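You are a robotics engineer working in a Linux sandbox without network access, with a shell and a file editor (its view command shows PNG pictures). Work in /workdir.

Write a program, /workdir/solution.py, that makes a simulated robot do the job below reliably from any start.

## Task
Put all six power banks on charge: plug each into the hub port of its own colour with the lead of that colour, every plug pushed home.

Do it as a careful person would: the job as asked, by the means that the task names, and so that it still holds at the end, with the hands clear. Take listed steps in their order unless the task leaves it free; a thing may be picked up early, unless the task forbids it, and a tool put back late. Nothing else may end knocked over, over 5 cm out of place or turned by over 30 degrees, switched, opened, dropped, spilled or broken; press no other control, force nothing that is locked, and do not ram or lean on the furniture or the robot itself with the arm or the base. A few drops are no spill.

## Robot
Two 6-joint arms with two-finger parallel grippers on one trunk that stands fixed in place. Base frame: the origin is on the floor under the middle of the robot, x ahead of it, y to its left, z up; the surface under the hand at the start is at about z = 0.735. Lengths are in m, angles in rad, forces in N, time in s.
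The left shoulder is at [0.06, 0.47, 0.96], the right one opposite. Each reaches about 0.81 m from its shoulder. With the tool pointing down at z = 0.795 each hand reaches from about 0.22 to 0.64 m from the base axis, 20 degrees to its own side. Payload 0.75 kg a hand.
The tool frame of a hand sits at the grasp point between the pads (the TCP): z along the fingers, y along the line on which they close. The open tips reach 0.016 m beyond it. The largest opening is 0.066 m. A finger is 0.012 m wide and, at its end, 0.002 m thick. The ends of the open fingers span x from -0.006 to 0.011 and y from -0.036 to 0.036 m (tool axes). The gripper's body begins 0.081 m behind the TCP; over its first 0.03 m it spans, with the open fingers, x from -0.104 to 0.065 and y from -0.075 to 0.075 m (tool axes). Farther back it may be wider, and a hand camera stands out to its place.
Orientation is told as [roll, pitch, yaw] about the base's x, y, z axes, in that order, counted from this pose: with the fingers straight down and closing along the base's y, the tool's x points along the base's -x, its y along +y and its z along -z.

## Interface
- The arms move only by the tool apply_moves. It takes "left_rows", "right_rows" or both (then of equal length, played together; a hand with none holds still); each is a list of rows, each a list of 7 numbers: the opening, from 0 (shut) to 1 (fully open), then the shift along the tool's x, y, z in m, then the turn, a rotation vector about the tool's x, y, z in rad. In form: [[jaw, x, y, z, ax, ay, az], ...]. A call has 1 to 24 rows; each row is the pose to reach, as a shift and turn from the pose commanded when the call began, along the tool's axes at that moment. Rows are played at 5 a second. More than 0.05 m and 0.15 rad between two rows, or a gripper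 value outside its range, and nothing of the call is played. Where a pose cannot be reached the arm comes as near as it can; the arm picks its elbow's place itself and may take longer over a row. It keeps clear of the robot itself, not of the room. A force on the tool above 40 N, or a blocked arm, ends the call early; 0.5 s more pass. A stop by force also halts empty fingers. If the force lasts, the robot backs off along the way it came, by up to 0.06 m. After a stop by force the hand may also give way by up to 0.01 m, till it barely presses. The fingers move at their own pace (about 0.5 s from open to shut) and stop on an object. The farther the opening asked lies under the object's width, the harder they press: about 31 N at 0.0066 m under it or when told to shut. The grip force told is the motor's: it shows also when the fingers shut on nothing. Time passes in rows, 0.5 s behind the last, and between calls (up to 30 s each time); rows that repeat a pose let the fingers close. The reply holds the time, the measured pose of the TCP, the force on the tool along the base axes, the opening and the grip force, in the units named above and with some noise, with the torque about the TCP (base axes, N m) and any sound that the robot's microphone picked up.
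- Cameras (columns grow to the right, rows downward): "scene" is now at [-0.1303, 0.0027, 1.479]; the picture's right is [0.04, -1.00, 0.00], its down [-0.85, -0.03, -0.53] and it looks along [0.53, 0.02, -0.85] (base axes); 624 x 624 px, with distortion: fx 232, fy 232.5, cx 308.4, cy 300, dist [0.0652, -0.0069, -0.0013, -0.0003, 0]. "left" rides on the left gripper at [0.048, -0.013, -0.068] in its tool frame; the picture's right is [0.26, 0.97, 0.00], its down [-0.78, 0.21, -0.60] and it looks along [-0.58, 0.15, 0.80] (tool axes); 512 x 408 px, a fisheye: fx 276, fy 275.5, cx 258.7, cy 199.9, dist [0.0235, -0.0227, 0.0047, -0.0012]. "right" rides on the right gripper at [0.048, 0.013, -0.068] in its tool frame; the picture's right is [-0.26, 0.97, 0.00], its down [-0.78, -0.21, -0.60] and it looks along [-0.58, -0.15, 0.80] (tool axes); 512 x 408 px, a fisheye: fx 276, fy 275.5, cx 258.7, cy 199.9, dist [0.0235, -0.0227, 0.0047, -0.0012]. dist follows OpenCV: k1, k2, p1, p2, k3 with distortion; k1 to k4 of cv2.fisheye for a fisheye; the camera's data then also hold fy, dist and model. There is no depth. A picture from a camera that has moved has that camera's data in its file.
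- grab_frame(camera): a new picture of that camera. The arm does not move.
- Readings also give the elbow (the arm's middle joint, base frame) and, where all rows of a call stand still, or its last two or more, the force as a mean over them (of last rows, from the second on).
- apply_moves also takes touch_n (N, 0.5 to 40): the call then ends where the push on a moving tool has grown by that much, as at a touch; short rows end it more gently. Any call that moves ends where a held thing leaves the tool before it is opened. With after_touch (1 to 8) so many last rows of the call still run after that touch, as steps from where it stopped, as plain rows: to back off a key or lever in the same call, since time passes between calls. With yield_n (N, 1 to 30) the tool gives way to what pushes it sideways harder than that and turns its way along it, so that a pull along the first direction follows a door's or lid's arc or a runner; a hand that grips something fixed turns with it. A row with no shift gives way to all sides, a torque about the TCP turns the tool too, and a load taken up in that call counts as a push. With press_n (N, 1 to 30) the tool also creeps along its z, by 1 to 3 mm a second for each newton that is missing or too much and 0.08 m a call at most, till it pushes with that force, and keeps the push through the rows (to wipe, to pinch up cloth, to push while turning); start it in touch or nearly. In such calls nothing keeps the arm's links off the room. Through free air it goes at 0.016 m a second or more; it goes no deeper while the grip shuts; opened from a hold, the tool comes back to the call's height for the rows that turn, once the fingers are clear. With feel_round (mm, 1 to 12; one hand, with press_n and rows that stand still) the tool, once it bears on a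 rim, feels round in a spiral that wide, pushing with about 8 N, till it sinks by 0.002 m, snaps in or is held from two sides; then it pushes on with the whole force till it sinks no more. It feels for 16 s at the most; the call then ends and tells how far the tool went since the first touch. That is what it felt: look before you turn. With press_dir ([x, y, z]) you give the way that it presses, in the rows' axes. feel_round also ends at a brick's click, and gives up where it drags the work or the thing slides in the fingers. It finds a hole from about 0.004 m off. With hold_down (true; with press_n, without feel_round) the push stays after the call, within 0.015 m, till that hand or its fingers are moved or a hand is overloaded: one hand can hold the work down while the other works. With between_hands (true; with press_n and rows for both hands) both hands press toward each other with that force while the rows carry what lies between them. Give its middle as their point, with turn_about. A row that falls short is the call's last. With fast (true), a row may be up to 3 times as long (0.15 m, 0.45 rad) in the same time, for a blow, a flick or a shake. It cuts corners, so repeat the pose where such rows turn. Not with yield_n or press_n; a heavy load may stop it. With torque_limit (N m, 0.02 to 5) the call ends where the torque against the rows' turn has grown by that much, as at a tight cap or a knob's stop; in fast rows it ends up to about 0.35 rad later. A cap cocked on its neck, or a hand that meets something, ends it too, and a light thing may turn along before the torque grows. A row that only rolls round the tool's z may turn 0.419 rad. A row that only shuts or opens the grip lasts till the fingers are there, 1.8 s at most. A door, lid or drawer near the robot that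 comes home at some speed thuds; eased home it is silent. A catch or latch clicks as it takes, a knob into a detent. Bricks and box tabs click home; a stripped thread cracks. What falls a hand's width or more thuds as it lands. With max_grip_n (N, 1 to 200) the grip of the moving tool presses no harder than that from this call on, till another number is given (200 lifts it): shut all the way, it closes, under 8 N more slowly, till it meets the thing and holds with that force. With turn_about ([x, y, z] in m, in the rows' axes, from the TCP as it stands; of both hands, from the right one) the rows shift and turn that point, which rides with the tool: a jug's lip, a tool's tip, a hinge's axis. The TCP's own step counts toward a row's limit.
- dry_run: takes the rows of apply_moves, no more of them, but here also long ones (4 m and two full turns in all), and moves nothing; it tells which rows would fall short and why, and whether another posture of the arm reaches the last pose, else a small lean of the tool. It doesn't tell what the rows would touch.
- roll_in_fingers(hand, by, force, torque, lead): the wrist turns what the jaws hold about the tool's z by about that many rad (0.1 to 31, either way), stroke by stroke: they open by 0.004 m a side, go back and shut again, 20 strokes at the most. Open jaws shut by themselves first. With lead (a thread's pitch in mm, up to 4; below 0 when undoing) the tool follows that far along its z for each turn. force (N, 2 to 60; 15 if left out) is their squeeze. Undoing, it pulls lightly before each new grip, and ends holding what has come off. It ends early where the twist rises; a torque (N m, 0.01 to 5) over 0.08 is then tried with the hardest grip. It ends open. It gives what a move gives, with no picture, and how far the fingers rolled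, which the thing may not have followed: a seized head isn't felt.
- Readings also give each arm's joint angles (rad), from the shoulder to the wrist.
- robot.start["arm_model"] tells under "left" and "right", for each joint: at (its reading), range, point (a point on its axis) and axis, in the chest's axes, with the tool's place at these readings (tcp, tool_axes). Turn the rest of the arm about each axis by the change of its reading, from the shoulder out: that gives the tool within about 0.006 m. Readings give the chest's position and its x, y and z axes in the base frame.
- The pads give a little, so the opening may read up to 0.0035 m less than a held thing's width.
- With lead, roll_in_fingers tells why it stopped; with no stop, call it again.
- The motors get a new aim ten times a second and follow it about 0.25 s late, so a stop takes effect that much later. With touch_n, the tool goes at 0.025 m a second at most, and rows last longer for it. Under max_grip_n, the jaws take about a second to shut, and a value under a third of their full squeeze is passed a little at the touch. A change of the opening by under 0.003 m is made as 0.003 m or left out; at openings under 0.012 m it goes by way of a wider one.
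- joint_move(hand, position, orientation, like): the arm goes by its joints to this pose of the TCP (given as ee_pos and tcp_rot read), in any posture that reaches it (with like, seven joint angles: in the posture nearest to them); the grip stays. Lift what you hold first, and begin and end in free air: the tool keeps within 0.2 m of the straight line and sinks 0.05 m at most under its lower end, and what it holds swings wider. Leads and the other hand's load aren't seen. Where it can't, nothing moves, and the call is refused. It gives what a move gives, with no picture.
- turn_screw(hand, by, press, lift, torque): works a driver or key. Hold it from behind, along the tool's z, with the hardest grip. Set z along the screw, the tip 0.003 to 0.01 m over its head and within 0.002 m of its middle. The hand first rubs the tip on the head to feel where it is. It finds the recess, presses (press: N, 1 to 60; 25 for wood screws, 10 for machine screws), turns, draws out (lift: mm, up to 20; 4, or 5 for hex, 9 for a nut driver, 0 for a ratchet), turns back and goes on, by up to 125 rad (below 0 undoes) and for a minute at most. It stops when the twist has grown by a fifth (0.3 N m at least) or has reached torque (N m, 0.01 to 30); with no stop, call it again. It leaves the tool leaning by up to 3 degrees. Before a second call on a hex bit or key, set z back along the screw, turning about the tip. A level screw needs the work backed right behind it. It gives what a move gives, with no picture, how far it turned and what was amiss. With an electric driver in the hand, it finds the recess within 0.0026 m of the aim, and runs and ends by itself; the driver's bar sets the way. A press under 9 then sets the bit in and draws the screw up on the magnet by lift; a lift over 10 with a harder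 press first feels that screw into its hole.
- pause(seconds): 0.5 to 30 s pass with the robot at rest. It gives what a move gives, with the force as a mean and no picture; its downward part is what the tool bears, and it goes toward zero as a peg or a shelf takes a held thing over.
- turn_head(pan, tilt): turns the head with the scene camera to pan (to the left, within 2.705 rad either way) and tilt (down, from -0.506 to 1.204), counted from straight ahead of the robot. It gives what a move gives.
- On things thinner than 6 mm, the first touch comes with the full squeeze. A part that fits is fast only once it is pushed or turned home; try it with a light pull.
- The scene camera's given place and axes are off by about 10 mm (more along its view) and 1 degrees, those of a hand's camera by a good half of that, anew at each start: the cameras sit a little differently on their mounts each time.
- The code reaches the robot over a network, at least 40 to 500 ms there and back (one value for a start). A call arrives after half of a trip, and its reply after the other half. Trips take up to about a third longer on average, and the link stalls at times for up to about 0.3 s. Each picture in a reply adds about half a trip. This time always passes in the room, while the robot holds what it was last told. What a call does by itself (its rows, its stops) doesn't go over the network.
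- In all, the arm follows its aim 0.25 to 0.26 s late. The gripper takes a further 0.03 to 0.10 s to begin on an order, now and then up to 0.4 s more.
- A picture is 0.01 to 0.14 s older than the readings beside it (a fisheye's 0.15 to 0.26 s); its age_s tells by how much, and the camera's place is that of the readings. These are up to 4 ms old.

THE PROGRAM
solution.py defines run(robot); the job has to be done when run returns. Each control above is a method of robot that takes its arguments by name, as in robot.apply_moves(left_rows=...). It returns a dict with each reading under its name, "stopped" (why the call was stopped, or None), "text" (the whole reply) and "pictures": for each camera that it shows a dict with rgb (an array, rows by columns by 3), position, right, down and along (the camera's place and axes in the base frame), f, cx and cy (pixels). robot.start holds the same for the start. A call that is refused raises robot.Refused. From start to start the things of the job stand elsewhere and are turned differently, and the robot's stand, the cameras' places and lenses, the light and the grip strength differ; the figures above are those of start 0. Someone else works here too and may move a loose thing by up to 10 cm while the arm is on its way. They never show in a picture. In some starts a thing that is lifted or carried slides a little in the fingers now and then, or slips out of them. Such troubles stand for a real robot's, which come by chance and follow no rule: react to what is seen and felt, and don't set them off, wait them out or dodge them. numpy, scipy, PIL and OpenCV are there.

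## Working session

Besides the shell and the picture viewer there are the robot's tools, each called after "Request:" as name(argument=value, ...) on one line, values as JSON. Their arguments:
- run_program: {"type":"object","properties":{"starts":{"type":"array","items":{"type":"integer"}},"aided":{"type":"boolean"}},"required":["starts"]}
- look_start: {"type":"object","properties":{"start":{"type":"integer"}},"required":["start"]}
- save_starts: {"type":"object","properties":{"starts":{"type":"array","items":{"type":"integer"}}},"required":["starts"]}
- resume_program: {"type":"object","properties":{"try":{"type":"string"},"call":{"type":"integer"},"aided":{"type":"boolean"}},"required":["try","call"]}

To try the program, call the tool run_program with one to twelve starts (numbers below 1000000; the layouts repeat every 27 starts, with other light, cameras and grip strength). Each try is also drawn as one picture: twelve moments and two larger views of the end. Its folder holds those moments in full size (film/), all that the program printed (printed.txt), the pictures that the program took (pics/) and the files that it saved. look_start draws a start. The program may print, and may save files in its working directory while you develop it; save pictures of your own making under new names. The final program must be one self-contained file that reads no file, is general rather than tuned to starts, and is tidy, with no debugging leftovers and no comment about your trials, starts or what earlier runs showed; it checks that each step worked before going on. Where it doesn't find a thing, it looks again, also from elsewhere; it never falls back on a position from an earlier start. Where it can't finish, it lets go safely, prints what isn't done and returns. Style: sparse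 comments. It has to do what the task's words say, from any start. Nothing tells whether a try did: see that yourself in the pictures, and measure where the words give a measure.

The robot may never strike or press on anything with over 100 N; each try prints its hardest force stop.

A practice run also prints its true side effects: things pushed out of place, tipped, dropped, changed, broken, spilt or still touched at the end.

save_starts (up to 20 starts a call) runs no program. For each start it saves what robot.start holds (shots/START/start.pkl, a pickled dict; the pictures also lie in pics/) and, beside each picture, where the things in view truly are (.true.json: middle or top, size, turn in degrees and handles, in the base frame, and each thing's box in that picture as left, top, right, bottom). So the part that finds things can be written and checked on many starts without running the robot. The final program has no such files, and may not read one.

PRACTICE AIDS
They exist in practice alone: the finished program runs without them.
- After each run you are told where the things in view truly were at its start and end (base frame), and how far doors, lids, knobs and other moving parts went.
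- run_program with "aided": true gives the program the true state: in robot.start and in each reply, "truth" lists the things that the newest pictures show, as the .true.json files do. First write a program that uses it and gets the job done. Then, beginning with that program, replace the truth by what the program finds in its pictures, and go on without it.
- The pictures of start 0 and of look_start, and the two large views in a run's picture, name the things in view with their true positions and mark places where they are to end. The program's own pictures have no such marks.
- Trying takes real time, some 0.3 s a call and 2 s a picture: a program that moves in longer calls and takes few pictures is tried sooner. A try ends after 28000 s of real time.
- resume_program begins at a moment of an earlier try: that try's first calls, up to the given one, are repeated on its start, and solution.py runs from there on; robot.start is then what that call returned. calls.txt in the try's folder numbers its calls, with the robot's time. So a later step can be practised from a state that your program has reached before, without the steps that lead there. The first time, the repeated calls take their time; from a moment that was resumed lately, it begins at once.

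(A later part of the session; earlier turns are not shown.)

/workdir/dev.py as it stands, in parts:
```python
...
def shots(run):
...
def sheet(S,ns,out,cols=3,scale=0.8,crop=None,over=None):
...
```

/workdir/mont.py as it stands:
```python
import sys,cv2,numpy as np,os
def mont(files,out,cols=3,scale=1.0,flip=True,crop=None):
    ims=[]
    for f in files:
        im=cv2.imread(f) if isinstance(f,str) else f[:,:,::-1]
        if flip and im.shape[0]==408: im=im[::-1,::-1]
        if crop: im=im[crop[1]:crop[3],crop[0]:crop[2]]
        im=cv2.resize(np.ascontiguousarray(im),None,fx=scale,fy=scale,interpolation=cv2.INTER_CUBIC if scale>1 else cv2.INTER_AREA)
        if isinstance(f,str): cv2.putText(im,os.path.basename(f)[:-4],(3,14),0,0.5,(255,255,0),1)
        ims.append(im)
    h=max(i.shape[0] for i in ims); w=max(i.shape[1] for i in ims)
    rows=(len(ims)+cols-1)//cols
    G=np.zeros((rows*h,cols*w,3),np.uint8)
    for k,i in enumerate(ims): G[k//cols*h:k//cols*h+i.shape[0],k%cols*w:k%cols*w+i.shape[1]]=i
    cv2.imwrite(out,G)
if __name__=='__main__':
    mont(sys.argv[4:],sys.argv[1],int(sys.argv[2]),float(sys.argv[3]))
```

```bash
cd /workdir; sed -n 262,286p src/g_job.py; cat src/a_base.py src/b_fit.py src/b_hand.py; cat xlib.py; cat build.py
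```

```text
            self.glance(done[-1], 0.14 if closer or len(done) == 1 else 0.17, {key[0]})
        for key in set(keys) - self.fresh:
            self.seen.pop(key, None)

    # ------------------------------------------------------------ choosing the next step

    def loose(self, colour):
        """A lead's plugs that aren't home, the left one first, so that the other stays on the side that is still free."""
        def cost(key):
            if key not in self.seen:
                return 1
            here, there = (put(inv(self.station) @ self.seen.get(k, self.seen[key]).pose, -0.02 * EX) for k in (key, mate(key)))
            return 0.25 * (here[1] < there[1]) + 0.1 * self.fails[key] + 0.07 * self.tips[key] * on_side(self.seen[key].pose)
        return sorted((key for key in KEYS if key[0] == colour and key not in self.home), key=cost)

    def queue(self):
        """The unfinished leads from left to right; one that gives much trouble waits till the others are done."""
        return sorted((colour for colour in range(6) if self.loose(colour) and self.tries[colour] < 36),
                      key=lambda colour: self.snags[colour] // 6 + self.tries[colour] // 22)

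    def unplugged(self):
        """The leads that lie on the table with both ends."""
        return [colour for colour in range(6) if all(key[0] != colour for key in self.room().plugs)]

    def footprint(self, colour):
"""Puts six power banks on charge: each lead's wide plug into the hub, its narrow plug into the bank."""
from collections import Counter, namedtuple
from contextlib import contextmanager
from itertools import product

import cv2
import numpy as np
from scipy.ndimage import gaussian_filter1d, map_coordinates
from scipy.spatial import KDTree
from scipy.spatial.transform import Rotation

MM = 0.001
DEG = np.pi / 180
TABLE = 0.735
COLOURS = ("red", "yellow", "green", "blue", "pink", "white")
WHITE = 5
DOWN = np.diag([-1.0, 1.0, -1.0])
EX, EY, EZ = np.eye(3)


# ---------------------------------------------------------------- geometry

def pose(p=(0, 0, 0), R=None):
    T = np.eye(4)
    T[:3, 3] = p
    if R is not None:
        T[:3, :3] = R
    return T


def rot(v):
    return cv2.Rodrigues(np.array(v, float))[0]


def rotvec(R):
    return Rotation.from_matrix(R[:3, :3]).as_rotvec()


def inv(T):
    return pose(-T[:3, :3].T @ T[:3, 3], T[:3, :3].T)


def put(T, X):
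    return np.asarray(X, float) @ T[:3, :3].T + T[:3, 3]


def twist(x):
    return pose(x[:3], rot(x[3:6]))


def untwist(T):
    return np.r_[T[:3, 3], rotvec(T)]


def flat(x, y, z, yaw):
    return pose((x, y, z), rot((0, 0, yaw)))


def moved(T, by):
    return pose(T[:3, 3] + by, T[:3, :3])


def heading(T):
    return np.arctan2(T[1, 0], T[0, 0])


def corners(lo, hi):
    return np.array([(x, y, z) for x in (lo[0], hi[0]) for y in (lo[1], hi[1]) for z in (lo[2], hi[2])])


def wrap(a):
    return (a + np.pi) % (2 * np.pi) - np.pi


def norm(v):
    return float(np.linalg.norm(v))


def ramp(v, lo, hi):
    return np.clip((v - lo) / (hi - lo), 0, 1)


# ---------------------------------------------------------------- pictures

class Picture:
    def __init__(self, data):
        self.rgb = np.asarray(data["rgb"]).astype(np.float32)
        self.h, self.w = self.rgb.shape[:2]
        self.f = np.array([data["f"], data.get("fy", data["f"])])
        self.c = np.array([data["cx"], data["cy"]])
        self.k = np.r_[np.asarray(data.get("dist", ()), float), np.zeros(5)][:5]
        self.fisheye = data.get("model") == "fisheye"
        u, _, v = np.linalg.svd(np.array([data["right"], data["down"], data["along"]], float).T)
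        self.told = pose(data["position"], u @ v)
        self.cam = self.told
        self.hidden = np.zeros((self.h, self.w), bool)
        self._maps = None

    def project(self, X):
        """Pixels of points given in the camera's axes."""
        k = self.k
        if self.fisheye:
            r = np.hypot(X[..., 0], X[..., 1]) + 1e-12
            t = np.arctan2(r, X[..., 2])
            s = np.minimum(t * t, 2.0)
            xy = X[..., :2] * (t * (1 + s * (k[0] + s * (k[1] + s * (k[2] + s * k[3])))) / r)[..., None]
        else:
            z = np.maximum(X[..., 2], 1e-3)
            a, b = X[..., 0] / z, X[..., 1] / z
            s = np.minimum(a * a + b * b, 5.0)
            g = 1 + s * (k[0] + s * (k[1] + s * k[4]))
            xy = np.stack([a * g + 2 * k[2] * a * b + k[3] * (s + 2 * a * a),
                           b * g + k[2] * (s + 2 * b * b) + 2 * k[3] * a * b], -1)
        return xy * self.f + self.c

    def rays(self, uv):
        """Directions in the base frame that the pixels of a fisheye look along."""
        xy = (np.asarray(uv, float) - self.c) / self.f
        r = np.linalg.norm(xy, axis=-1, keepdims=True) + 1e-12
        t, k = r, self.k
        for _ in range(5):
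            s = t * t
            t = r / (1 + s * (k[0] + s * (k[1] + s * (k[2] + s * k[3]))))
        return np.concatenate([xy / r * np.sin(t), np.cos(t)], -1) @ self.cam[:3, :3].T

    def pixels(self, X):
        return self.project(put(inv(self.cam), X))

    def inside(self, uv, margin=2):
        ok = (uv > margin).all(-1) & (uv[..., 0] < self.w - 1 - margin) & (uv[..., 1] < self.h - 1 - margin)
        if self.fisheye:
            ok &= np.linalg.norm(uv - self.c, axis=-1) < 0.555 * self.w - margin
        return ok

    def lookup(self, image, uv):
        u = np.clip(np.rint(uv[..., 0]).astype(int), 0, self.w - 1)
        v = np.clip(np.rint(uv[..., 1]).astype(int), 0, self.h - 1)
        return image[..., v, u]

    def outline(self, corners, grow=0):
        """The pixels that a convex body covers."""
        t = np.linspace(0, 1, 9)[:, None, None, None]
        P = put(inv(self.cam), (corners[:, None] * t + corners[None] * (1 - t)).reshape(-1, 3))
        mask = np.zeros((self.h, self.w), np.uint8)
        P = P[P[:, 2] > 0.002]
        if len(P):
            cv2.fillConvexPoly(mask, cv2.convexHull(np.rint(8 * self.project(P)).astype(np.int32)), 1, shift=3)
        return cv2.dilate(mask, cv2.getStructuringElement(cv2.MORPH_ELLIPSE, (2 * grow + 1,) * 2)) > 0

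    def sees(self, uv, margin=2):
        return self.inside(uv, margin) & ~self.lookup(self.hidden, uv)

    @property
    def maps(self):
        """How much each pixel looks like each colour, judged against the table's wood."""
        if self._maps is None:
            rgb = cv2.GaussianBlur(self.rgb, (0, 0), 0.7)
            log = np.log(rgb + 8)
            a, b = log[..., 0] - log[..., 1], log[..., 2] - log[..., 1]
            wood = (a > 0.02) & (a < 0.3) & (b < -0.08) & (b > -0.4) & (rgb[..., 1] > 110)
            if wood.sum() > 200:
                wood &= rgb[..., 1] >= np.percentile(rgb[..., 1][wood], 40)
                a0, b0, blue = np.median(a[wood]), np.median(b[wood]), np.median(rgb[..., 2][wood])
            else:
                a0, b0, blue = 0.14, -0.21, 150.0
            a, b = a - a0, b - b0
            hue, strength = np.degrees(np.arctan2(b, a)), np.hypot(a, b)
            lit = ramp(rgb.max(-1), 35, 55)
            maps = [ramp(abs((hue - mid + 180) % 360 - 180), half + 8, half) * ramp(strength, lo, 1.6 * lo) * lit
                    for mid, half, lo in ((3, 14, 0.3), (-90, 20, 0.28), (-155, 20, 0.25), (123, 17, 0.36), (48, 18, 0.2))]
            table = ((abs(a) < 0.1) & (b < 0.06) & (b > -0.15) & (rgb[..., 2] > 0.3 * blue)).astype(np.float32)
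            shade = (cv2.blur(table * rgb[..., 2], (41, 41)) + 0.1 * blue) / (cv2.blur(table, (41, 41)) + 0.1)
            fringe = cv2.dilate(maps[COLOURS.index("blue")], np.ones((5, 5)))
            maps.append(ramp(b, 0.09, 0.15) * ramp(strength, 0.5, 0.4) * ramp(a, 0.08, 0.02)
                        * ramp(rgb[..., 2] / np.minimum(shade, blue), 0.62, 0.87) * (1 - fringe))
            self._maps = np.array(maps, np.float32)
        return self._maps

    def from_above(self, image, xs, ys, z):
        """The image as it falls on a level plane; rows follow x and columns y."""
        X, Y = np.meshgrid(xs, ys, indexing="ij")
        uv = self.pixels(np.stack([X, Y, np.full_like(X, z)], -1)).astype(np.float32)
        return cv2.remap(image, uv[..., 0], uv[..., 1], cv2.INTER_LINEAR), self.sees(uv)


# ---------------------------------------------------------------- fitting models to pictures

class Edges:
    """Points on a model's edges: place, way along, way out, and the colour mix that drops outward (zero: any)."""

    def __init__(self):
        self.rows = []

    def add(self, a, b, count, out, tint=(0, 0, 0), group=0, part=0):
        a, b = np.asarray(a, float), np.asarray(b, float)
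        rows = np.tile([*a, *((b - a) / norm(b - a)), *out, *tint, group, part], (count, 1))
        rows[:, :3] += np.outer((np.arange(count) + 0.5) / count, b - a)
        self.rows.append(rows)

    def add_box(self, eye, lo, hi, radius, spacing, tint, group, part=0, lit=False):
        """The outline of a box with rounded edges; if `lit`, only its top face shows the tint."""
        lo, hi = np.add(lo, radius), np.subtract(hi, radius)
        for k, along in enumerate(np.eye(3)):
            i, j = (k + 1) % 3, (k + 2) % 3
            for a, b in ((-1, -1), (-1, 1), (1, -1), (1, 1)):
                p, corner = lo.copy(), np.zeros(3)
                p[i], p[j], corner[i], corner[j] = (hi if a > 0 else lo)[i], (hi if b > 0 else lo)[j], a, b
                ray = eye - p
                facing = corner * ray > radius
                out = np.zeros(3)
                out[i], out[j] = -ray[j], ray[i]
                out /= norm(out)
                ends, count = np.array([p, p + (hi[k] - lo[k]) * along]), max(2, round((hi[k] - lo[k]) / spacing))
                if facing.sum() == 1:
                    out *= np.sign(out @ corner)
                    if not lit or facing[2] and corner[2] > 0:
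                        self.add(*ends + radius * out, count, out, tint, group, part)
                    elif abs(out) @ (~facing * (hi - lo)) > 0.003:
                        self.add(*ends + radius * out, count, out, (0, 0, 0), group, part)
                elif lit and facing.sum() == 2 and corner[2] > 0:
                    self.add(*ends + radius * corner / 2 ** 0.5, count, -out * np.sign(out[2]), tint, group, part)

    def array(self):
        return np.vstack([np.zeros((0, 14))] + self.rows)


def find_edges(pic, uv, normal, tint, reach):
    s = np.arange(-reach - 2, reach + 2.01, 0.5)
    q = (uv[:, None] + s[None, :, None] * normal[:, None]).astype(np.float32)
    slope = -2 * gaussian_filter1d(cv2.remap(pic.rgb, q[..., 0], q[..., 1], cv2.INTER_CUBIC), 1.3, axis=1, order=1, mode="nearest")
    f = np.where(tint.any(1)[:, None], (slope * tint[:, None]).sum(-1), np.linalg.norm(slope, axis=-1) / 1.5)
    a, b, c = f[:, 3:-5], f[:, 4:-4], f[:, 5:-3]
    rank = np.where((b >= a) & (b > c), np.maximum(b, 0) ** 0.7 * np.exp(-0.6 * (s[4:-4] / reach) ** 2), 0)
    i, k = np.arange(len(uv)), rank.argmax(1)
    a, b, c = a[i, k], b[i, k], c[i, k]
    found = rank[i, k] > 0
    return s[k + 4] + found * 0.25 * (a - c) / np.minimum(a - 2 * b + c, -1e-6), found * ramp(b, 2.0, 8.0)


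class Fit:
    """Moves a model from the pose X, by a twist about `pivot` with the spread `sigma`, till its edges lie on the pictures'.

    views: (picture, camera pose, function giving the visible edges for the model's pose in the camera).
    slack: (part, direction, spread) for parts that may shift by themselves.  Each group of edges may grow a little.
    """

    def __init__(self, views, X, pivot, sigma, reaches, start=None, slack=(), groups=0, grow=0.3):
        n = 6 + len(slack)
        sigma = np.r_[sigma, [s[2] for s in slack], [grow] * groups]
        x = np.zeros(len(sigma))
        if start is not None:
            x[:6] = untwist(inv(pivot) @ start @ inv(X) @ pivot)
        placed = lambda x: pivot @ twist(x) @ inv(pivot) @ X
        self.share, self.count = 0.0, 0
        self.good, self.used = np.zeros(0, bool), np.zeros((0, 14))
        for reach in reaches:
            J, r, w, used = [], [], [], []
            for pic, cam, edges_of in views:
                M = inv(cam) @ placed(x)
                E = edges_of(M)
                ways = np.array([np.outer(E[:, 13] == part, way) for part, way, _ in slack]).reshape(len(slack), len(E), 3)
                P = put(M, E[:, :3] + np.tensordot(x[6:n], ways, 1))
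                seen = pic.sees(pic.project(P), 3)
                if not seen.any():
                    continue
                E, P, ways = E[seen], P[seen], ways[:, seen]
                uv = pic.project(P)
                D = np.stack([(pic.project(P + 1e-5 * e) - uv) / 1e-5 for e in np.eye(3)], -1)
                t = np.einsum("nij,nj->ni", D, E[:, 3:6] @ M[:3, :3].T)
                normal = t[:, ::-1] * (1, -1) / np.linalg.norm(t, axis=1, keepdims=True)
                g = np.einsum("ni,nij->nj", normal, D)
                side = np.where((g * (E[:, 6:9] @ M[:3, :3].T)).sum(1) < 0, -1.0, 1.0)[:, None]
                normal, g = normal * side, g * side
                grown = E[:, 12:13] == np.arange(1, groups + 1)
                shift, weight = find_edges(pic, uv + normal * (grown @ x[n:])[:, None], normal, E[:, 9:12], reach)
                F = inv(cam) @ pivot
                arm = P - put(F, x[:3])
                J.append(np.hstack([g @ F[:3, :3], np.cross(arm, g) @ F[:3, :3], np.einsum("knj,nj->nk", ways, g @ M[:3, :3]), grown]))
                r.append(shift), w.append(weight), used.append(E)
            if not J:
                break
            J, r, w, self.used = np.vstack(J), np.concatenate(r), np.concatenate(w), np.vstack(used)
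            step, scale = np.zeros(len(x)), max(0.3 * reach, 0.4)
            for k in range(8):
                W = w / (1 + ((r - J @ step) / (scale * (1 + 3 * 0.4 ** k))) ** 2) ** 2 / (1.5 * scale) ** 2
                H = J.T @ (W[:, None] * J) + np.diag(sigma ** -2.0)
                step = np.linalg.solve(H, J.T @ (W * r) - x / sigma ** 2)
            x = x + step
            self.left = r - J @ step
            self.good = (abs(self.left) < 0.8) & (w > 0.3)
            self.count, self.share = int(self.good.sum()), float(self.good.mean())
        self.x, self.pose = x, placed(x)
        self.slack, self.merit = x[6:n], self.count - 0.5 * (len(self.good) - self.count) - 0.5 * norm(x / sigma) ** 2


def twists(x):
    T = np.tile(np.eye(4), (len(x), 1, 1))
    T[:, :3, :3], T[:, :3, 3] = Rotation.from_rotvec(x[:, 3:]).as_matrix(), x[:, :3]
    return T


def search(score, X, pivot, sigma, stages, tries=1200):
    """The pose near X that scores best: a seeded random search that narrows in stages."""
    rng = np.random.default_rng(1)
    x = rng.normal(size=(4 * tries, 6)) * sigma
    x[0] = 0
    for k, stage in enumerate(stages):
        T = pivot @ twists(x) @ (inv(pivot) @ X)
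        value = score(T, stage) - 0.002 * ((x / sigma) ** 2).sum(1)
        top = np.argsort(-value)[:tries // 20]
        best = T[top[0]], value[top[0]]
        elite = x[top]
        jitter = (elite[rng.integers(len(top), size=tries)] - elite[rng.integers(len(top), size=tries)]) * rng.uniform(0, 0.7, (tries, 1))
        x = elite[(len(top) * rng.random(tries) ** 2).astype(int)] + jitter + rng.normal(size=(tries, 6)) * sigma * 0.2 * 0.7 ** k
        x[:len(top)] = elite
    return best


def put_all(T, X):
    return np.einsum("kij,nj->kni", T[:, :3, :3], X, optimize=True) + T[:, None, :3, 3]


# ---------------------------------------------------------------- the fingers as their own camera sees them

TIP = 0.016


def finger_corner(width, side, which, z):
    """A point at height z on a long edge of a finger, in the tool's axes."""
    d = TIP - z
    x = -0.0049 - 0.36 * d if which.startswith("front") else 0.0049 + 0.2 * d
    out = 0.0017 + 0.443 * d if which.endswith("out") else 0.1 * d
    return np.array([x, side * (width / 2 + out), z])


def finger_edges(width, M):
    E, dark = Edges(), (-0.33, -0.33, -0.33)
    for side in (1, -1):
        at = lambda which, z: finger_corner(width, side, which, z)
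        if side * inv(M)[1, 3] < width / 2 - 0.003:
            E.add(at("front", 0.014), at("front", -0.035), 25, -EX, dark, 1)
            E.add(at("front", TIP) + 0.0015 * EX, at("back", TIP) - 0.0015 * EX, 8, EZ, dark, 1)
        E.add(at("back out", 0.014), at("back out", -0.022), 20, (1, side, 0), dark, 1)
    return E.array()


def finger_shadow(pic, mount, width, grow, sides=(1, -1)):
    """The pixels that the fingers cover."""
    mask = np.zeros((pic.h, pic.w), np.uint8)
    profile = ((-0.02, -0.026), (0.013, -0.026), (0.02, -0.033), (0.024, -0.042), (0.023, -0.05), (0.016, -0.06), (-0.033, -0.062))
    for side in sides:
        blade = [finger_corner(width, side, w, z) for w in ("front", "back", "back out", "front out") for z in (TIP, -0.03)]
        root = [(x, side * (width / 2 + out), z) for x, z in profile for out in (0.1 * (TIP - z), 0.028)]
        for corners in (np.array(blade), np.array(root)):
            t = np.linspace(0, 1, 21)[:, None, None, None]
            P = put(inv(mount), (corners[:, None] * t + corners[None] * (1 - t)).reshape(-1, 3))
            shown = (P[:, 2] > 0.002) & (np.linalg.norm(P, axis=1) > 0.03)
            outline = cv2.convexHull(np.rint(8 * pic.project(P[shown])).astype(np.int32))
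            cv2.fillConvexPoly(mask, outline, 1, shift=3)
    return cv2.dilate(mask, cv2.getStructuringElement(cv2.MORPH_ELLIPSE, (2 * grow + 1,) * 2)) > 0


def fit_mount(shots, told):
    """The camera's true pose in the tool's axes, from pictures of the fingers at several openings."""
    probes = []
    for pic, width in shots:
        dark = ramp(pic.rgb.max(-1), 110, 80).astype(np.float32)
        within, beside = [], []
        for side in (1, -1):
            for z in (0.014, 0.01, 0.005, 0, -0.008, -0.016, -0.024):
                f, b, c = (finger_corner(width, side, w, z) for w in ("front", "back", "back out"))
                within += [f + 0.001 * EX, b, 0.9 * c + 0.1 * b]
                beside += [f - (0.002, side * 0.002, 0), c + (0.002, side * 0.003, 0)]
            beside += [(x, side * width / 2, 0.0205) for x in (-0.005, 0, 0.005)]
        probes.append((pic, {k: cv2.GaussianBlur(dark, (0, 0), k) for k in (8, 4, 2)}, np.array(within), np.array(beside)))

    def score(T, k):
        return sum(pic.lookup(dark[k], pic.project(put_all(T, a))).mean(1) - pic.lookup(dark[k], pic.project(put_all(T, b))).mean(1)
                   for pic, dark, a, b in probes)

    sigma = np.r_[[0.009] * 3, [0.011] * 3]
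    rough, _ = search(score, inv(told), pose(), sigma, (8, 8, 4, 4, 2, 2), 600)
    views = [(pic, pose(), lambda M, w=width: finger_edges(w, M)) for pic, width in shots]
    return Fit(views, inv(told), pose(), sigma, (8, 5, 3, 2, 1.5), start=rough, groups=1, grow=0.2)


import pickle, traceback
np.set_printoptions(suppress=True,linewidth=250,precision=1)
PLAYS=[]; CALLS=[0]; SHOTS=[]; LIMIT=[24]; SCENE=False; JOB=[None]
def log(*a): print(*a)
class Rec:
    def __init__(s,r): s.r=r; s.start=r.start; s.Refused=r.Refused
    def __getattr__(s,name):
        f=getattr(s.r,name)
        def g(**kw):
            CALLS[0]+=1; return f(**kw)
        return g
def show(T): return '%s %s'%(T[:3,3]*1e3,rotvec(T)/DEG)
def shot(a,tag,margin=2):
    p=a.look(margin); j=JOB[0]
    SHOTS.append(dict(tag=tag,n=CALLS[0],hand=a.hand,cam=p.cam,tool=a.tool,read=a.read,mount=a.mount,width=a.width,lens=(p.f,p.c,p.k),S=j.station,home=set(j.home),offered=set(j.offered),told=p.told))
    print('[%d]'%CALLS[0],end='')
    return p
def txt(a): return [l for l in a.reply['text'].split('\n') if not l.startswith(('left_','right_','chest','head','time','left j','right j'))]
_play=Arm.play
def play(self,aims,jaw=None,**how):
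    try: _play(self,aims,jaw,**how)
    finally:
        r=self.reply; h=self.hand
        PLAYS.append(dict(n=CALLS[0],hand=h,aim=self.aim,read=self.read,q=self.q,lag=self.lag,force=self.force,ft=r[h+'_ft_force'],torque=r[h+'_torque'],J=self.forward(self.q)[1],raw=r[h+'_joint angles'],text=txt(self),last=aims[-3:],keys=[k for k in r if 'mean' in k]))
Arm.play=play
def run(robot):
    job=JOB[0]=Job(Rec(robot))
    try: job.work(); job.finish()
    except Exception: traceback.print_exc(file=__import__('sys').stdout)
    finally:
        pickle.dump(SHOTS,open('shots.pkl','wb')); pickle.dump(PLAYS,open('plays.pkl','wb'))
        print(' '*2300); print('RESULT',len(job.home),'home; tries',sum(job.tries.values()),'missing',' '.join(COLOURS[k[0]][0]+'WN'[k[1]] for k in KEYS if k not in job.home))
import glob,sys
src=''.join(open(f).read() for f in sorted(glob.glob('/workdir/src/*.py')))
for f in sys.argv[1:]: src+='\n'+open(f).read()
open('/workdir/solution.py','w').write(src)
```

```bash
cd /workdir; cat src/c_station.py src/c_tplug.py src/c_ucord.py; cat dev.py res.py ed.py
```

```text
# ---------------------------------------------------------------- the station
# Its frame: on the table under the middle of the hub's front, x into the hub, y to the left.

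PORT_Y = 0.154 - 0.056 * np.arange(6)
PORT_Z = 0.028
BANK_Y = PORT_Y - 0.028
BANK_X, BANK_Z, BANK_TOP = 0.0504, 0.074, 0.0864


def station_from_afar(pic):
    """The station's pose to about a centimetre, from the row of coloured banks and patches."""
    cell = 0.003
    xs, ys = np.arange(0.1, 1.0, cell), np.arange(-0.6, 0.6, cell)
    maps = pic.maps[:WHITE]
    layers = []
    for z, spots in ((BANK_TOP, [(x, y, k) for k in range(WHITE) for x in (0.055, 0.075, 0.1, 0.125, 0.14) for y in BANK_Y[k:k + 1]]),
                     (PORT_Z, [(0, PORT_Y[k] + d, k) for k in range(WHITE) for d in (-0.011, 0.011)])):
        layers.append(([cv2.GaussianBlur(pic.from_above(m, xs, ys, TABLE + z)[0], (0, 0), 1.2) for m in maps], spots))
    pad, best = 75, (0, None)
    for yaw in np.arange(-40, 40.1, 1.5) * DEG:
        score = np.zeros((WHITE, len(xs) - 2 * pad, len(ys) - 2 * pad), np.float32)
        for images, spots in layers:
            for x, y, k in spots:
                i, j = np.rint(rot((0, 0, yaw))[:2, :2] @ (x, y) / cell).astype(int) + pad
                score[k] += images[k][i:i + score.shape[1], j:j + score.shape[2]] / 7
        total = np.sqrt(score).mean(0)
        i, j = np.unravel_index(total.argmax(), total.shape)
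        if total[i, j] > best[0]:
            best = (total[i, j], flat(xs[i + pad], ys[j + pad], TABLE, yaw))
    return best


def bank_offset(pic, station, colour):
    """The sideways shift from where a bank's top is expected to where a picture shows it."""
    top = lattice((0.065, BANK_Y[colour] - 0.011, BANK_TOP), (0.11, BANK_Y[colour] + 0.011, BANK_TOP), 0.002)
    shifts = np.outer(np.linspace(-0.03, 0.03, 61), station[:3, 1])
    uv = pic.pixels(put(station, top) + shifts[:, None])
    shown = np.where(pic.sees(uv), pic.lookup(pic.maps[colour], uv), 0.4).mean(1)
    return shifts[(shown - 3 * np.linalg.norm(shifts, axis=1)).argmax()]


TINTS = np.array([[1, -0.55, -0.55], [0.4, 0.5, -1.1], [-0.7, 1.1, -0.4], [-0.6, -0.3, 1], [1, -1, 0.2], [0.2, 0.3, 0.5]])


def port_edges():
    E = Edges()
    for k in range(6):
        for centre, half, counts, cut, sign, group, part in (
                ((0, PORT_Y[k], PORT_Z), (0.017, 0.0137), (9, 7), 0.003, 1, 1, 0),
                ((-0.0003, PORT_Y[k], PORT_Z), (0.0073, 0.0034), (5, 2), 0.001, -1, 2 + k, 0),
                ((BANK_X, BANK_Y[k], BANK_Z), (0.0053, 0.0025), (4, 2), 0.0008, -1, 8 + k, 1 + k)):
            for out, along, a, b, count in ((EZ, EY, half[1], half[0], counts[0]), (EY, EZ, half[0], half[1], counts[1])):
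                for side in (1, -1):
                    mid = centre + side * a * out
                    E.add(mid - (b - cut) * along, mid + (b - cut) * along, count, side * out, sign * TINTS[k], group, part)
    return E.array()


PORT_EDGES = port_edges()


def station_edges(M, shifts, filled):
    """The edges of the patches, of the ports that aren't filled, of the banks and of the hub's front corners."""
    eye, banks, hub = inv(M)[:3, 3], Edges(), Edges()
    ray = PORT_EDGES[:, :3] - eye
    ports = PORT_EDGES[(ray[:, 0] > 0.25 * np.linalg.norm(ray, axis=1)) & ~np.isin(PORT_EDGES[:, 12], [2 + 6 * kind + k for k, kind in filled])]
    for k in np.flatnonzero(abs(BANK_Y - eye[1]) < 0.13):
        banks.add_box(eye, (BANK_X, BANK_Y[k] - 0.0115, 0.05), (0.146, BANK_Y[k] + 0.0115, BANK_TOP), 0.0033, 0.007, TINTS[k], 14, 1 + k)
    hub.add_box(eye, (0, -0.185, 0), (0.16, 0.185, 0.05), 0.0025, 0.005, (-0.33, -0.33, -0.33), 15)
    banks, hub = banks.array(), hub.array()
    E = np.vstack([ports, banks[(banks[:, 2] > 0.081) | (banks[:, 2] > 0.072) & (banks[:, 0] < 0.06)],
                   hub[(hub[:, 0] < 0.035) & (abs(hub[:, 4]) < 0.1) & (hub[:, 2] > 0.003)]])
    E[:, 1] += np.r_[0, shifts][E[:, 13].astype(int)]
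    return E


def station_search(pic, S, pivot, sigma, filled=()):
    """The station's pose in a hand camera's picture, roughly, from its colours and those of the plugs in it."""
    spots, colour, sign = [], [], []
    for k in range(6):
        on = [(0, PORT_Y[k] + y, PORT_Z + z) for y, z in ((-0.012, 0.009), (0.012, 0.009), (-0.012, -0.009), (0.012, -0.009))]
        on += [(BANK_X, BANK_Y[k] + y, BANK_Z + 0.007) for y in (-0.007, 0.007)] + [(x, BANK_Y[k], BANK_TOP) for x in (0.06, 0.138)]
        off = [(0, PORT_Y[k] + y, PORT_Z + z) for y, z in ((-0.023, 0), (0.023, 0), (0, 0.02))]
        off += [(BANK_X - 0.003, BANK_Y[k], BANK_Z - 0.018)]
        on += [put(port(key), (x, 0, 0.002)) for key in filled if key[0] == k for x in (-0.006, -0.02)]
        spots, colour, sign = spots + on + off, colour + [k] * len(on + off), sign + [1] * len(on) + [-0.5] * len(off)
    spots, colour, sign = np.array(spots), np.array(colour), np.array(sign)
    maps = {k: np.array([cv2.GaussianBlur(m, (0, 0), k) ** (0.5 if k > 3 else 1) for m in pic.maps]) for k in (9, 5, 2)}

    def score(T, k):
        uv = pic.project(put_all(inv(pic.cam) @ T, spots))
        u, v = np.clip(np.rint(uv[..., 0]).astype(int), 0, pic.w - 1), np.clip(np.rint(uv[..., 1]).astype(int), 0, pic.h - 1)
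        value = np.where(pic.sees(uv), maps[k][colour, v, u], 0.3)
        return (value * (sign if k < 9 else sign > 0)).sum(1) / 48

    return search(score, S, pivot, sigma, (9, 9, 5, 5, 5, 2, 2, 2))


# ---------------------------------------------------------------- the plugs
# A plug's frame: in the middle of the face that the blade stands on, x along the blade, z out of a broad side.

WIDE, NARROW = 0, 1
BODY = np.array([(0.028, 0.016, 0.008), (0.024, 0.012, 0.008)])
BLADE = np.array([(0.0088, 0.0124, 0.0044), (0.0064, 0.0084, 0.0025)])
BOOT = [0.008, 0.0032, 0.00225]
ROUND = 0.0012
PLUG_TINTS = np.r_[TINTS[:WHITE], [[-0.5, 0.1, 1.2]]]


def name(key):
    return f"{('wide', 'narrow')[key[1]]} {COLOURS[key[0]]} plug"


def mate(key):
    return key[0], 1 - key[1]


def port(key):
    colour, kind = key
    return pose((0, PORT_Y[colour], PORT_Z) if kind == WIDE else (BANK_X, BANK_Y[colour], BANK_Z))


def plug_edges(kind, colour, M, lit=False, bare=True):
    eye, E, tint = inv(M)[:3, 3], Edges(), PLUG_TINTS[colour]
    body, blade = BODY[kind], BLADE[kind]
    E.add_box(eye, body * (-1, -0.5, -0.5), body * (0, 0.5, 0.5), ROUND, 0.0015, tint, 1, lit=lit)
    if bare:
        E.add_box(eye, blade * (0, -0.5, -0.5), blade * (1, 0.5, 0.5), 0.0003, 0.0015, (0, 0, 0), 2)
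    for side in (1, -1):
        out = side * np.cross(EX, eye) / (norm(eye[1:]) + 1e-9)
        E.add(-(body[0] + 0.001) * EX + BOOT[1] * out, -(body[0] + BOOT[0]) * EX + BOOT[2] * out, 6, out, tint * (not lit), 3)
    E = E.array()
    # Drop points that lie in front of another part of the plug, or behind it.
    ray = E[:, :3] - eye
    line = E[:, None, :3] + (ray / np.linalg.norm(ray, axis=1, keepdims=True))[:, None] * np.linspace(-0.03, 0.03, 61)[:, None]
    x, y, z = line[..., 0], abs(line[..., 1]), abs(line[..., 2])
    pad = 0.0006
    in_body = ((x < pad) & (x > -body[0] - pad) & (y < body[1] / 2 + pad) & (z < body[2] / 2 + pad)).any(1)
    in_boot = ((x < -body[0]) & (x > -body[0] - 2 * BOOT[0]) & (np.hypot(y, z) < BOOT[1] + pad)).any(1)
    return E[np.where(E[:, 12] == 1, ~in_boot, ~in_body)]


def lying(x, y, yaw, kind, edgewise=False):
    """A plug on the table, flat or on its side, with the middle of its body at x, y."""
    return flat(x, y, TABLE + BODY[kind][2 - edgewise] / 2, yaw) @ twist((BODY[kind][0] / 2, 0, 0, edgewise * np.pi / 2, 0, 0))


def on_side(X):
    return bool(abs(X[2, 1]) > 0.8)


def righted(X):
    """A plug's frame, rolled so that z comes out of the side that lies uppermost."""
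    return X @ pose(R=rot(-np.pi / 2 * round(np.arctan2(X[2, 1], X[2, 2]) / np.pi * 2 if on_side(X) else 2 * (X[2, 2] < 0)) * EX))


def girth(X, kind):
    return BODY[kind][1 + on_side(X)]


def plug_probes(kind, colour, M, gap):
    """Points that must show the plug's colour (+1) and points that must not (-1), with weights."""
    E = plug_edges(kind, colour, M)
    rim = E[E[:, 12] != 2]
    core = [(-t * BODY[kind][0], 0, 0) for t in (0.3, 0.5, 0.7)] + [(-BODY[kind][0] - t * BOOT[0], 0, 0) for t in (0.3, 0.6, 0.9, 1.2)]
    on, off = np.r_[rim[:, :3] - gap * rim[:, 6:9], np.repeat(core, 3, 0)], rim[:, :3] + gap * rim[:, 6:9]
    return np.r_[on, off], np.r_[np.full(len(on), 1 / len(on)), np.full(len(off), -1 / len(off))]


def colour_score(pic, image, P, weights):
    uv = pic.pixels(P)
    shade = cv2.remap(image, uv[..., 0].astype(np.float32), uv[..., 1].astype(np.float32), cv2.INTER_LINEAR)
    return np.where(pic.sees(uv), shade, 0.5 - 0.15 * np.sign(weights)) @ weights


def nudged(pic, key, X):
    """A plug's pose, shifted along the table to where its colour fits it best."""
    P, weights = plug_probes(key[1], key[0], inv(pic.cam) @ X, 0.001)
    grid = np.array([(a, b, 0) for a, b in product(np.linspace(-0.008, 0.008, 17), repeat=2)])
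    scores = colour_score(pic, pic.maps[key[0]], put(X, P) + grid[:, None], weights) - 5 * np.linalg.norm(grid, axis=1)
    return moved(X, grid[scores.argmax()])


def thick_spots(pic, colour, centre, radius):
    """Places on the table where the colour lies thicker than a cord."""
    cell = 0.001
    xs, ys = (np.arange(c - radius, c + radius, cell) for c in centre[:2])
    top, seen = pic.from_above(pic.maps[colour], xs, ys, TABLE + 0.005)
    top = top * seen
    fill = cv2.GaussianBlur(cv2.blur(top, (11, 11)), (0, 0), 3)
    broad = cv2.dilate(cv2.blur(top, (35, 35)), np.ones((25, 25))) > 0.9
    spots = []
    for i, j in sorted(np.argwhere((fill > 0.45) & ~broad & (fill == cv2.dilate(fill, np.ones((15, 15))))), key=lambda p: -fill[p[0], p[1]]):
        spot = np.array([xs[i], ys[j]])
        if all(norm(spot - other) > 0.012 for other in spots):
            spots.append(spot)
    return spots[:5]


def plug_guess(pic, colour, kind, spot):
    """The score and the pose on the table that best explain the colour near a spot."""
    def tried(x, y, yaw, span, edgewise):
        X = lying(x, y, yaw, kind, edgewise)
        P, weights = plug_probes(kind, colour, inv(pic.cam) @ X, 0.0013)
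        grid = np.array([(a, b, 0) for a in np.linspace(-span, span, 7) for b in np.linspace(-span, span, 7)])
        scores = colour_score(pic, pic.maps[colour], put(X, P) + grid[:, None], weights) - 0.13 * edgewise
        k = scores.argmax()
        return scores[k], x + grid[k, 0], y + grid[k, 1], yaw, edgewise

    def best(edgewise):
        rough = sorted((tried(*spot, yaw, 0.0048, edgewise) for yaw in np.arange(0, 360, 15) * DEG), reverse=True)
        return max(tried(x, y, yaw + d * DEG, 0.0018, edgewise) for _, x, y, yaw, _ in rough[:3] for d in (-5, 0, 5))

    level = best(False)
    score, x, y, yaw, edgewise = level if level[0] > 0.85 else max(level, best(True))
    return score, lying(x, y, yaw, kind, edgewise)


def fit_plug(pic, key, X, sigma, starts=(), seated=False):
    """The best fit from each of the starts, and from a little nearer and farther along the line of sight."""
    colour, kind = key
    views = [(pic, pic.cam, lambda M: plug_edges(kind, colour, M, colour == WHITE, not seated))]
    pivot = X if seated else X @ pose(-0.6 * BODY[kind][0] * EX)
    fit = lambda start: Fit(views, X, pivot, np.array(sigma), (5, 3, 2, 1.5), start=start, groups=3, grow=0.25)
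    best = max(map(fit, starts or [X]), key=lambda fit: fit.merit)
    ray = best.pose[:3, 3] - pic.cam[:3, 3]
    others = [fit(pose(t * ray) @ best.pose) for t in (-0.04, 0.04)] if best.share < 0.9 else []
    return max([best] + others, key=lambda fit: fit.merit)


def refind_plug(pic, key, X):
    """The fit of a plug on the table near the pose X; its cord may hold it rolled."""
    colour, kind = key
    guesses = [X] + [plug_guess(pic, colour, kind, at)[1] for at in thick_spots(pic, colour, put(X, -0.012 * EX), 0.035)]
    guesses = [lying(*put(G, -BODY[kind][0] / 2 * EX)[:2], heading(G), kind) for G in guesses if abs(wrap(heading(G) - heading(X))) < 0.3]
    merit = lambda fit: fit.merit
    level = max((fit_plug(pic, key, G, (0.004, 0.004, 0.006, 0.05, 0.07, 0.08), [G @ pose(-t * EX) for t in (0, 0.004, 0.008)]) for G in guesses), key=merit)
    if level.share > 0.85:
        return level
    rolls = [twist((x, 0, 0.003, roll, 0, 0)) for x in (0, -0.004) for roll in (-1.1, -0.7, -0.35, 0.35, 0.7, 1.1, 1.57)]
    rolled = max((fit_plug(pic, key, G, (0.004, 0.004, 0.006, 0.7, 0.12, 0.1), [G @ roll for roll in rolls]) for G in guesses), key=merit)
    return rolled if rolled.merit > level.merit + 6 else level


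# ---------------------------------------------------------------- the cords

CORD = 0.26
CORD_Z = TABLE + 0.002
LINK = 0.005


def boot_end(X, kind):
    return put(X, -(BODY[kind][0] + BOOT[0]) * EX)


def follow_cord(pics, colour, starts, ways, length, edge):
    """The line of a cord, one point a link, from one of the starts on as far as the pictures agree on it; from one picture it is level."""
    rng, gains, solid = np.random.default_rng(1), [], len(pics) > 1
    for pic in pics:
        own = cv2.GaussianBlur(pic.maps[colour], (0, 0), 1.2 + solid)
        broad = cv2.erode(pic.maps[colour], np.ones((15, 15)))
        covered = cv2.dilate(np.delete(pic.maps, colour, 0).max(0), np.ones((3, 3)))
        gains.append(np.maximum(np.minimum(own / 0.8, 1) - 0.5 * cv2.dilate(broad, np.ones((15, 15))), 0.3 * covered))
    ways = np.resize(ways, (480, 3))
    paths, score = (np.resize(starts, (480, 3)) + rng.normal(size=(480, 3)) * (0.003, 0.003, 0.002 * solid))[:, None], np.zeros(480)
    best = (0.0, paths[0])
    for _ in range(int(length / LINK)):
        parent = np.arange(6000) % len(paths)
        bend = rng.normal(size=(len(parent), 3)) * (0.17, 0.17, 0.1 * solid)
        way = ways[parent] + bend
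        way /= np.linalg.norm(way, axis=1, keepdims=True)
        tip = paths[parent, -1] + LINK * way
        tip[:, 2] = np.where(tip[:, 0] > edge - 0.005, np.maximum(tip[:, 2], CORD_Z), tip[:, 2])
        shown = np.array([np.where(pic.sees(uv), pic.lookup(gain, uv), np.nan) for pic, gain in zip(pics, gains) for uv in [pic.pixels(tip)]])
        count, votes = np.isfinite(shown).sum(0), np.sqrt(shown)
        spared = 0.8 * (count > 2)
        mean = (np.nansum(votes, 0) - spared * np.nan_to_num(votes, nan=1).min(0)) / np.maximum(count - spared, 1)
        match = mean ** 4 * (1 - way[:, 2] ** 2)
        lifted = 0.1 * ramp(tip[:, 2] - CORD_Z, 0, 0.01) + ramp(tip[:, 2] - TABLE, 0.09, 0.2)
        value = score[parent] + (match - 0.2) * np.minimum(count / (1 + solid), 1) ** 2 - 0.03 - 1.2 * (bend ** 2).sum(1) - lifted
        order = np.argsort(-value)
        keep = order[np.sort(np.unique(np.rint(tip[order] / 0.0015), axis=0, return_index=True)[1])[:500]]
        paths, score = np.concatenate([paths[parent[keep]], tip[keep, None]], 1), value[keep]
        ways = (paths[:, -1] - paths[:, -2]) / LINK
        if score[0] > best[0]:
            best = (score[0], paths[0])
    return best[1]


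def lead_line(pic, colour, plugs, edge):
    """The line of a cord on the table, from one of the plugs (pose, kind) on, and whether it reaches the other."""
    ends, lines = [np.r_[boot_end(*plug)[:2], CORD_Z] for plug in plugs], []
    for k, (X, _) in enumerate(plugs):
        line = follow_cord([pic], colour, [ends[k]], [-X[:3, 0] * (1, 1, 0)], CORD + 0.05, edge)
        gaps = np.linalg.norm(line[48:59] - ends[k - 1], axis=1)
        if len(plugs) == 2 and len(gaps) and gaps.min() < 0.012:
            return line[:49 + gaps.argmin()], True
        lines.append(line[:round(CORD / LINK) + 2])
    return max(lines, key=len), False


def middle(line):
    return max(len(line), round(CORD / LINK)) // 2


def across(line):
    sideways = np.cross(np.gradient(line, axis=0), EZ)
    return sideways / (np.linalg.norm(sideways, axis=1, keepdims=True) + 1e-9)


def lying_on(pic, colour, line, others):
    """The one of the other colours that hides a stretch of the cord, if any."""
    fine = np.concatenate([np.linspace(a, b, 5, endpoint=False) for a, b in zip(line, line[1:])])
    uv = pic.pixels(fine[:, None] + np.linspace(-0.004, 0.004, 17)[:, None] * across(fine)[:, None])
    shown = pic.lookup(pic.maps, uv).sum(-1) * pic.sees(uv).all(-1)
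    usual = np.median(shown[colour])
    hides = {other: ((shown[colour] < 0.45 * usual) & (shown[other] > 0.5 * usual)).sum() for other in others}
    return max((other for other in others if hides[other] > 1), key=hides.get, default=None)


def cord_crowding(pics, line):
    """For each point of a cord, a cost for what else lies where the fingers would go, and for not being seen."""
    beside = line[:, None] + np.r_[-0.014:-0.0055:0.001, 0.006:0.0145:0.001][:, None] * across(line)[:, None]
    busy = np.mean([pic.lookup(pic.maps.max(0), pic.pixels(beside)).mean(1) + 0.1 * ~pic.sees(pic.pixels(line)) for pic in pics], 0)
    return 8 * gaussian_filter1d(busy, 1.5)
import glob,pickle,json,sys,os
src=''.join(open(f).read() for f in sorted(glob.glob('/workdir/src/*.py')))
open('/workdir/tmp/all.py','w').write(src)
exec(compile(src,'/workdir/tmp/all.py','exec'))
def loadpic(path):
    d=json.load(open(path.replace('.png','.json'))); d['rgb']=cv2.imread(path)[:,:,::-1].copy(); return Picture(d)
from mont import mont
np.set_printoptions(suppress=True,linewidth=200,precision=3)
def topic(d):
    p=Picture(dict(rgb=d['rgb'],f=d['lens'][0][0],fy=d['lens'][0][1],cx=d['lens'][1][0],cy=d['lens'][1][1],dist=d['lens'][2],model='fisheye',position=d['cam'][:3,3],right=d['cam'][:3,0],down=d['cam'][:3,1],along=d['cam'][:3,2]))
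    if d.get('mount') is not None: p.hidden=finger_shadow(p,d['mount'],d['width'],2)
    return p
def log(*a): print(*a)
def show(T): return '%s %s'%(T[:3,3]*1e3,rotvec(T)/DEG)
def shots(run):
    if isinstance(run,int): run=sorted(glob.glob('/workdir/runs/%03d_*'%run))[0]
    elif not run.startswith('/'): run=sorted(glob.glob('/workdir/runs/'+run+'*'))[0]
    L=pickle.load(open(run+'/shots.pkl','rb')); out={}
    F=sorted([f for f in glob.glob(run+'/pics/*.png') if 'scene' not in f],key=lambda f:int(os.path.basename(f).split('_')[0]))[-len(L):]
    for d,f in zip(L,F):
        assert d['hand'] in os.path.basename(f)
        d['file']=f; out[d['n']]=d
    return out
def getpic(d):
    if 'rgb' not in d: d['rgb']=cv2.imread(d['file'])[:,:,::-1].copy()
    return topic(d)

def sheet(S,ns,out,cols=3,scale=0.8,crop=None,over=None):
    ims=[]
    for n in ns:
        d=S[n]; p=getpic(d); im=d['rgb'].copy()
        if over: im=over(d,p,im)
        im=np.ascontiguousarray(im[::-1,::-1])
        if crop: im=im[crop[1]:crop[3],crop[0]:crop[2]]
        im=cv2.resize(np.ascontiguousarray(im),None,fx=scale,fy=scale,interpolation=cv2.INTER_CUBIC if scale>1 else cv2.INTER_AREA)
        cv2.putText(im,'%d %s'%(n,d['tag']),(3,14),0,0.5,(0,255,255),1); ims.append(im)
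    mont(ims,out,cols,1.0,flip=False)
# python3 res.py RUN CALL [colours to work on]: builds solution.py for resuming that try at that call
import sys,pickle,subprocess,re
from dev import shots
run,call=sys.argv[1],int(sys.argv[2]); S=shots(run)
n=min(k for k in S if k>call); d=S[n]
st=pickle.load(open('shots/%d/start.pkl'%(int(re.search(r'start(\d+)',run)[1])%27),'rb'))
keep={k:st[k] for k in ('arm_model','chest position','chest axes')}
only=[int(c) for c in sys.argv[3]] if len(sys.argv)>3 else list(range(6))
open('tmp/xres.py','w').write('''
_init=Job.__init__
def init(self,robot):
    robot.start=dict(robot.start)
    print('resume keys',[k for k in ('arm_model','chest position') if k in robot.start])
    for k,v in %r.items(): robot.start.setdefault(k,v)
    _init(self,robot); self.home=%r; self.offered=%r
    for k in self.home: self.pushes[k]=2
    for c in range(6):
        if c not in %r: self.tries[c]=25; LIMIT[0]+=25
    LIMIT[0]-=len(self.home)+6
    for a in self.arms: self.rise(a)
Job.__init__=init
'''%(keep,d['home'],d['offered'],only))
subprocess.run('python3 build.py xlib.py tmp/xres.py',shell=True); print(d['home'],d['offered'])
def sub(f,a,b,cnt=1):
    f='/workdir/src/'+f+'.py'; s=open(f).read(); assert a in s,(f,a); open(f,'w').write(s.replace(a,b) if cnt==0 else s.replace(a,b,cnt))
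def cut(f,a,b,new):
    f='/workdir/src/'+f+'.py'; s=open(f).read(); i=s.index(a); j=s.index(b,i) if b else len(s); open(f,'w').write(s[:i]+new+s[j:])
```

```bash
cd /workdir; grep -n "could not make out\|entry\|PLAN" runs/038_start3*/printed.txt | cut -c1-220 | tail -30; python3 - <<'E'
from dev import *
S=shots('038_start3')
ns=[n for n in S if S[n]['tag']=='entry']
print(ns)
sheet(S,ns[-8:][:6],'tmp/a.png',3,0.9)
E
```

```text
287:PLAN narrow blue plug cost 0.11 right 0.12 False [ 207.7 -359.6    4. ] [0.  0.  5.4] from [ 177.7 -359.9    4. ] [0.  0.  5.4]
310:PLAN wide blue plug cost 0.00 right 0.45 False dock from [-53.6 -76.3   4. ] [0.  0.  0.4]
316:[535]  entry p 45 0.83 s 61 1.00 hold [-15.8  -0.5  24.2] 27.4 tip [-38.2 -44.2  10.7] [-0.8  1.5  0.3]
333:PLAN narrow blue plug cost 0.00 right 0.45 False dock from [ -55.5 -135.4    4. ] [  0.    0.  -39.6]
339:[571]  entry p 30 0.94 s 78 0.99 hold [-14.8  -0.4  23. ] 26.7 tip [-91.6  -3.5   4.8] [-0.9 -0.4 -0.6]
367:PLAN narrow white plug cost 0.54 right 0.45 False [   0.5 -279.4    4. ] [  0.    0.  -19.6] from [ -51.5 -249.5    4. ] [  0.    0.  -19.6]
419:PLAN wide pink plug cost 0.00 right 0.45 False dock from [ -58.1 -134.9    4. ] [ 0.   0.  -4.6]
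425:[720]  entry p 41 0.84 s 49 0.96 hold [-18.3  -0.3  23.7] 26.4 tip [-35.4 -45.3  12.7] [ 0.3 -1.8 -1.2]
443:PLAN narrow pink plug cost 0.00 right 0.45 False dock from [ -55.4 -169.3    4. ] [  0.    0.  -39.7]
449:[762]  entry p 26 0.84 s 52 0.96 hold [-15.6  -0.   22.2] 25.7 tip [-90.7  -1.6   6.3] [-0.3 -1.5 -1. ]
487:PLAN wide white plug cost 0.00 right 0.45 False dock from [ -37.6 -195.6    4. ] [ 0.   0.  -9.7]
494:could not make out the port; trying again
503:PLAN wide white plug cost 0.00 right 0.45 False dock from [ -33.4 -197.1    4. ] [  0.   0. -10.]
510:could not make out the port; trying again
518:PLAN wide white plug cost 0.00 right 0.45 False dock from [ -32.1 -193.7    4. ] [  0.    0.  -10.1]
525:could not make out the port; trying again
533:PLAN wide white plug cost 0.00 right 0.45 False dock from [ -31.5 -194.8    4. ] [  0.    0.  -10.1]
540:could not make out the port; trying again
548:PLAN wide white plug cost 0.00 right 0.45 False dock from [ -30.4 -190.3    4. ] [ 0.   0.  -5.1]
555:could not make out the port; trying again
563:PLAN wide white plug cost 0.00 right 0.45 False dock from [ -31.2 -194.2    4. ] [ 0.   0.  -9.9]
570:could not make out the port; trying again
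578:PLAN wide white plug cost 0.00 right 0.45 False dock from [ -30.4 -192.2    4. ] [ 0.   0.  -5.1]
585:could not make out the port; trying again
593:PLAN wide white plug cost 0.00 right 0.45 False dock from [ -32.9 -191.9    4. ] [ 0.  0. -5.]
600:could not make out the port; trying again
608:PLAN wide white plug cost 0.00 right 0.45 False dock from [ -31.1 -192.3    4. ] [ 0.   0.  -4.9]
615:could not make out the port; trying again
623:PLAN wide white plug cost 0.00 right 0.45 False dock from [ -32.1 -193.6    4. ] [  0.   0. -10.]
630:could not make out the port; trying again
[174, 218, 289, 331, 415, 454, 535, 571, 720, 762, 828, 856, 884, 912, 941, 968, 996, 1025, 1052, 1080]
```

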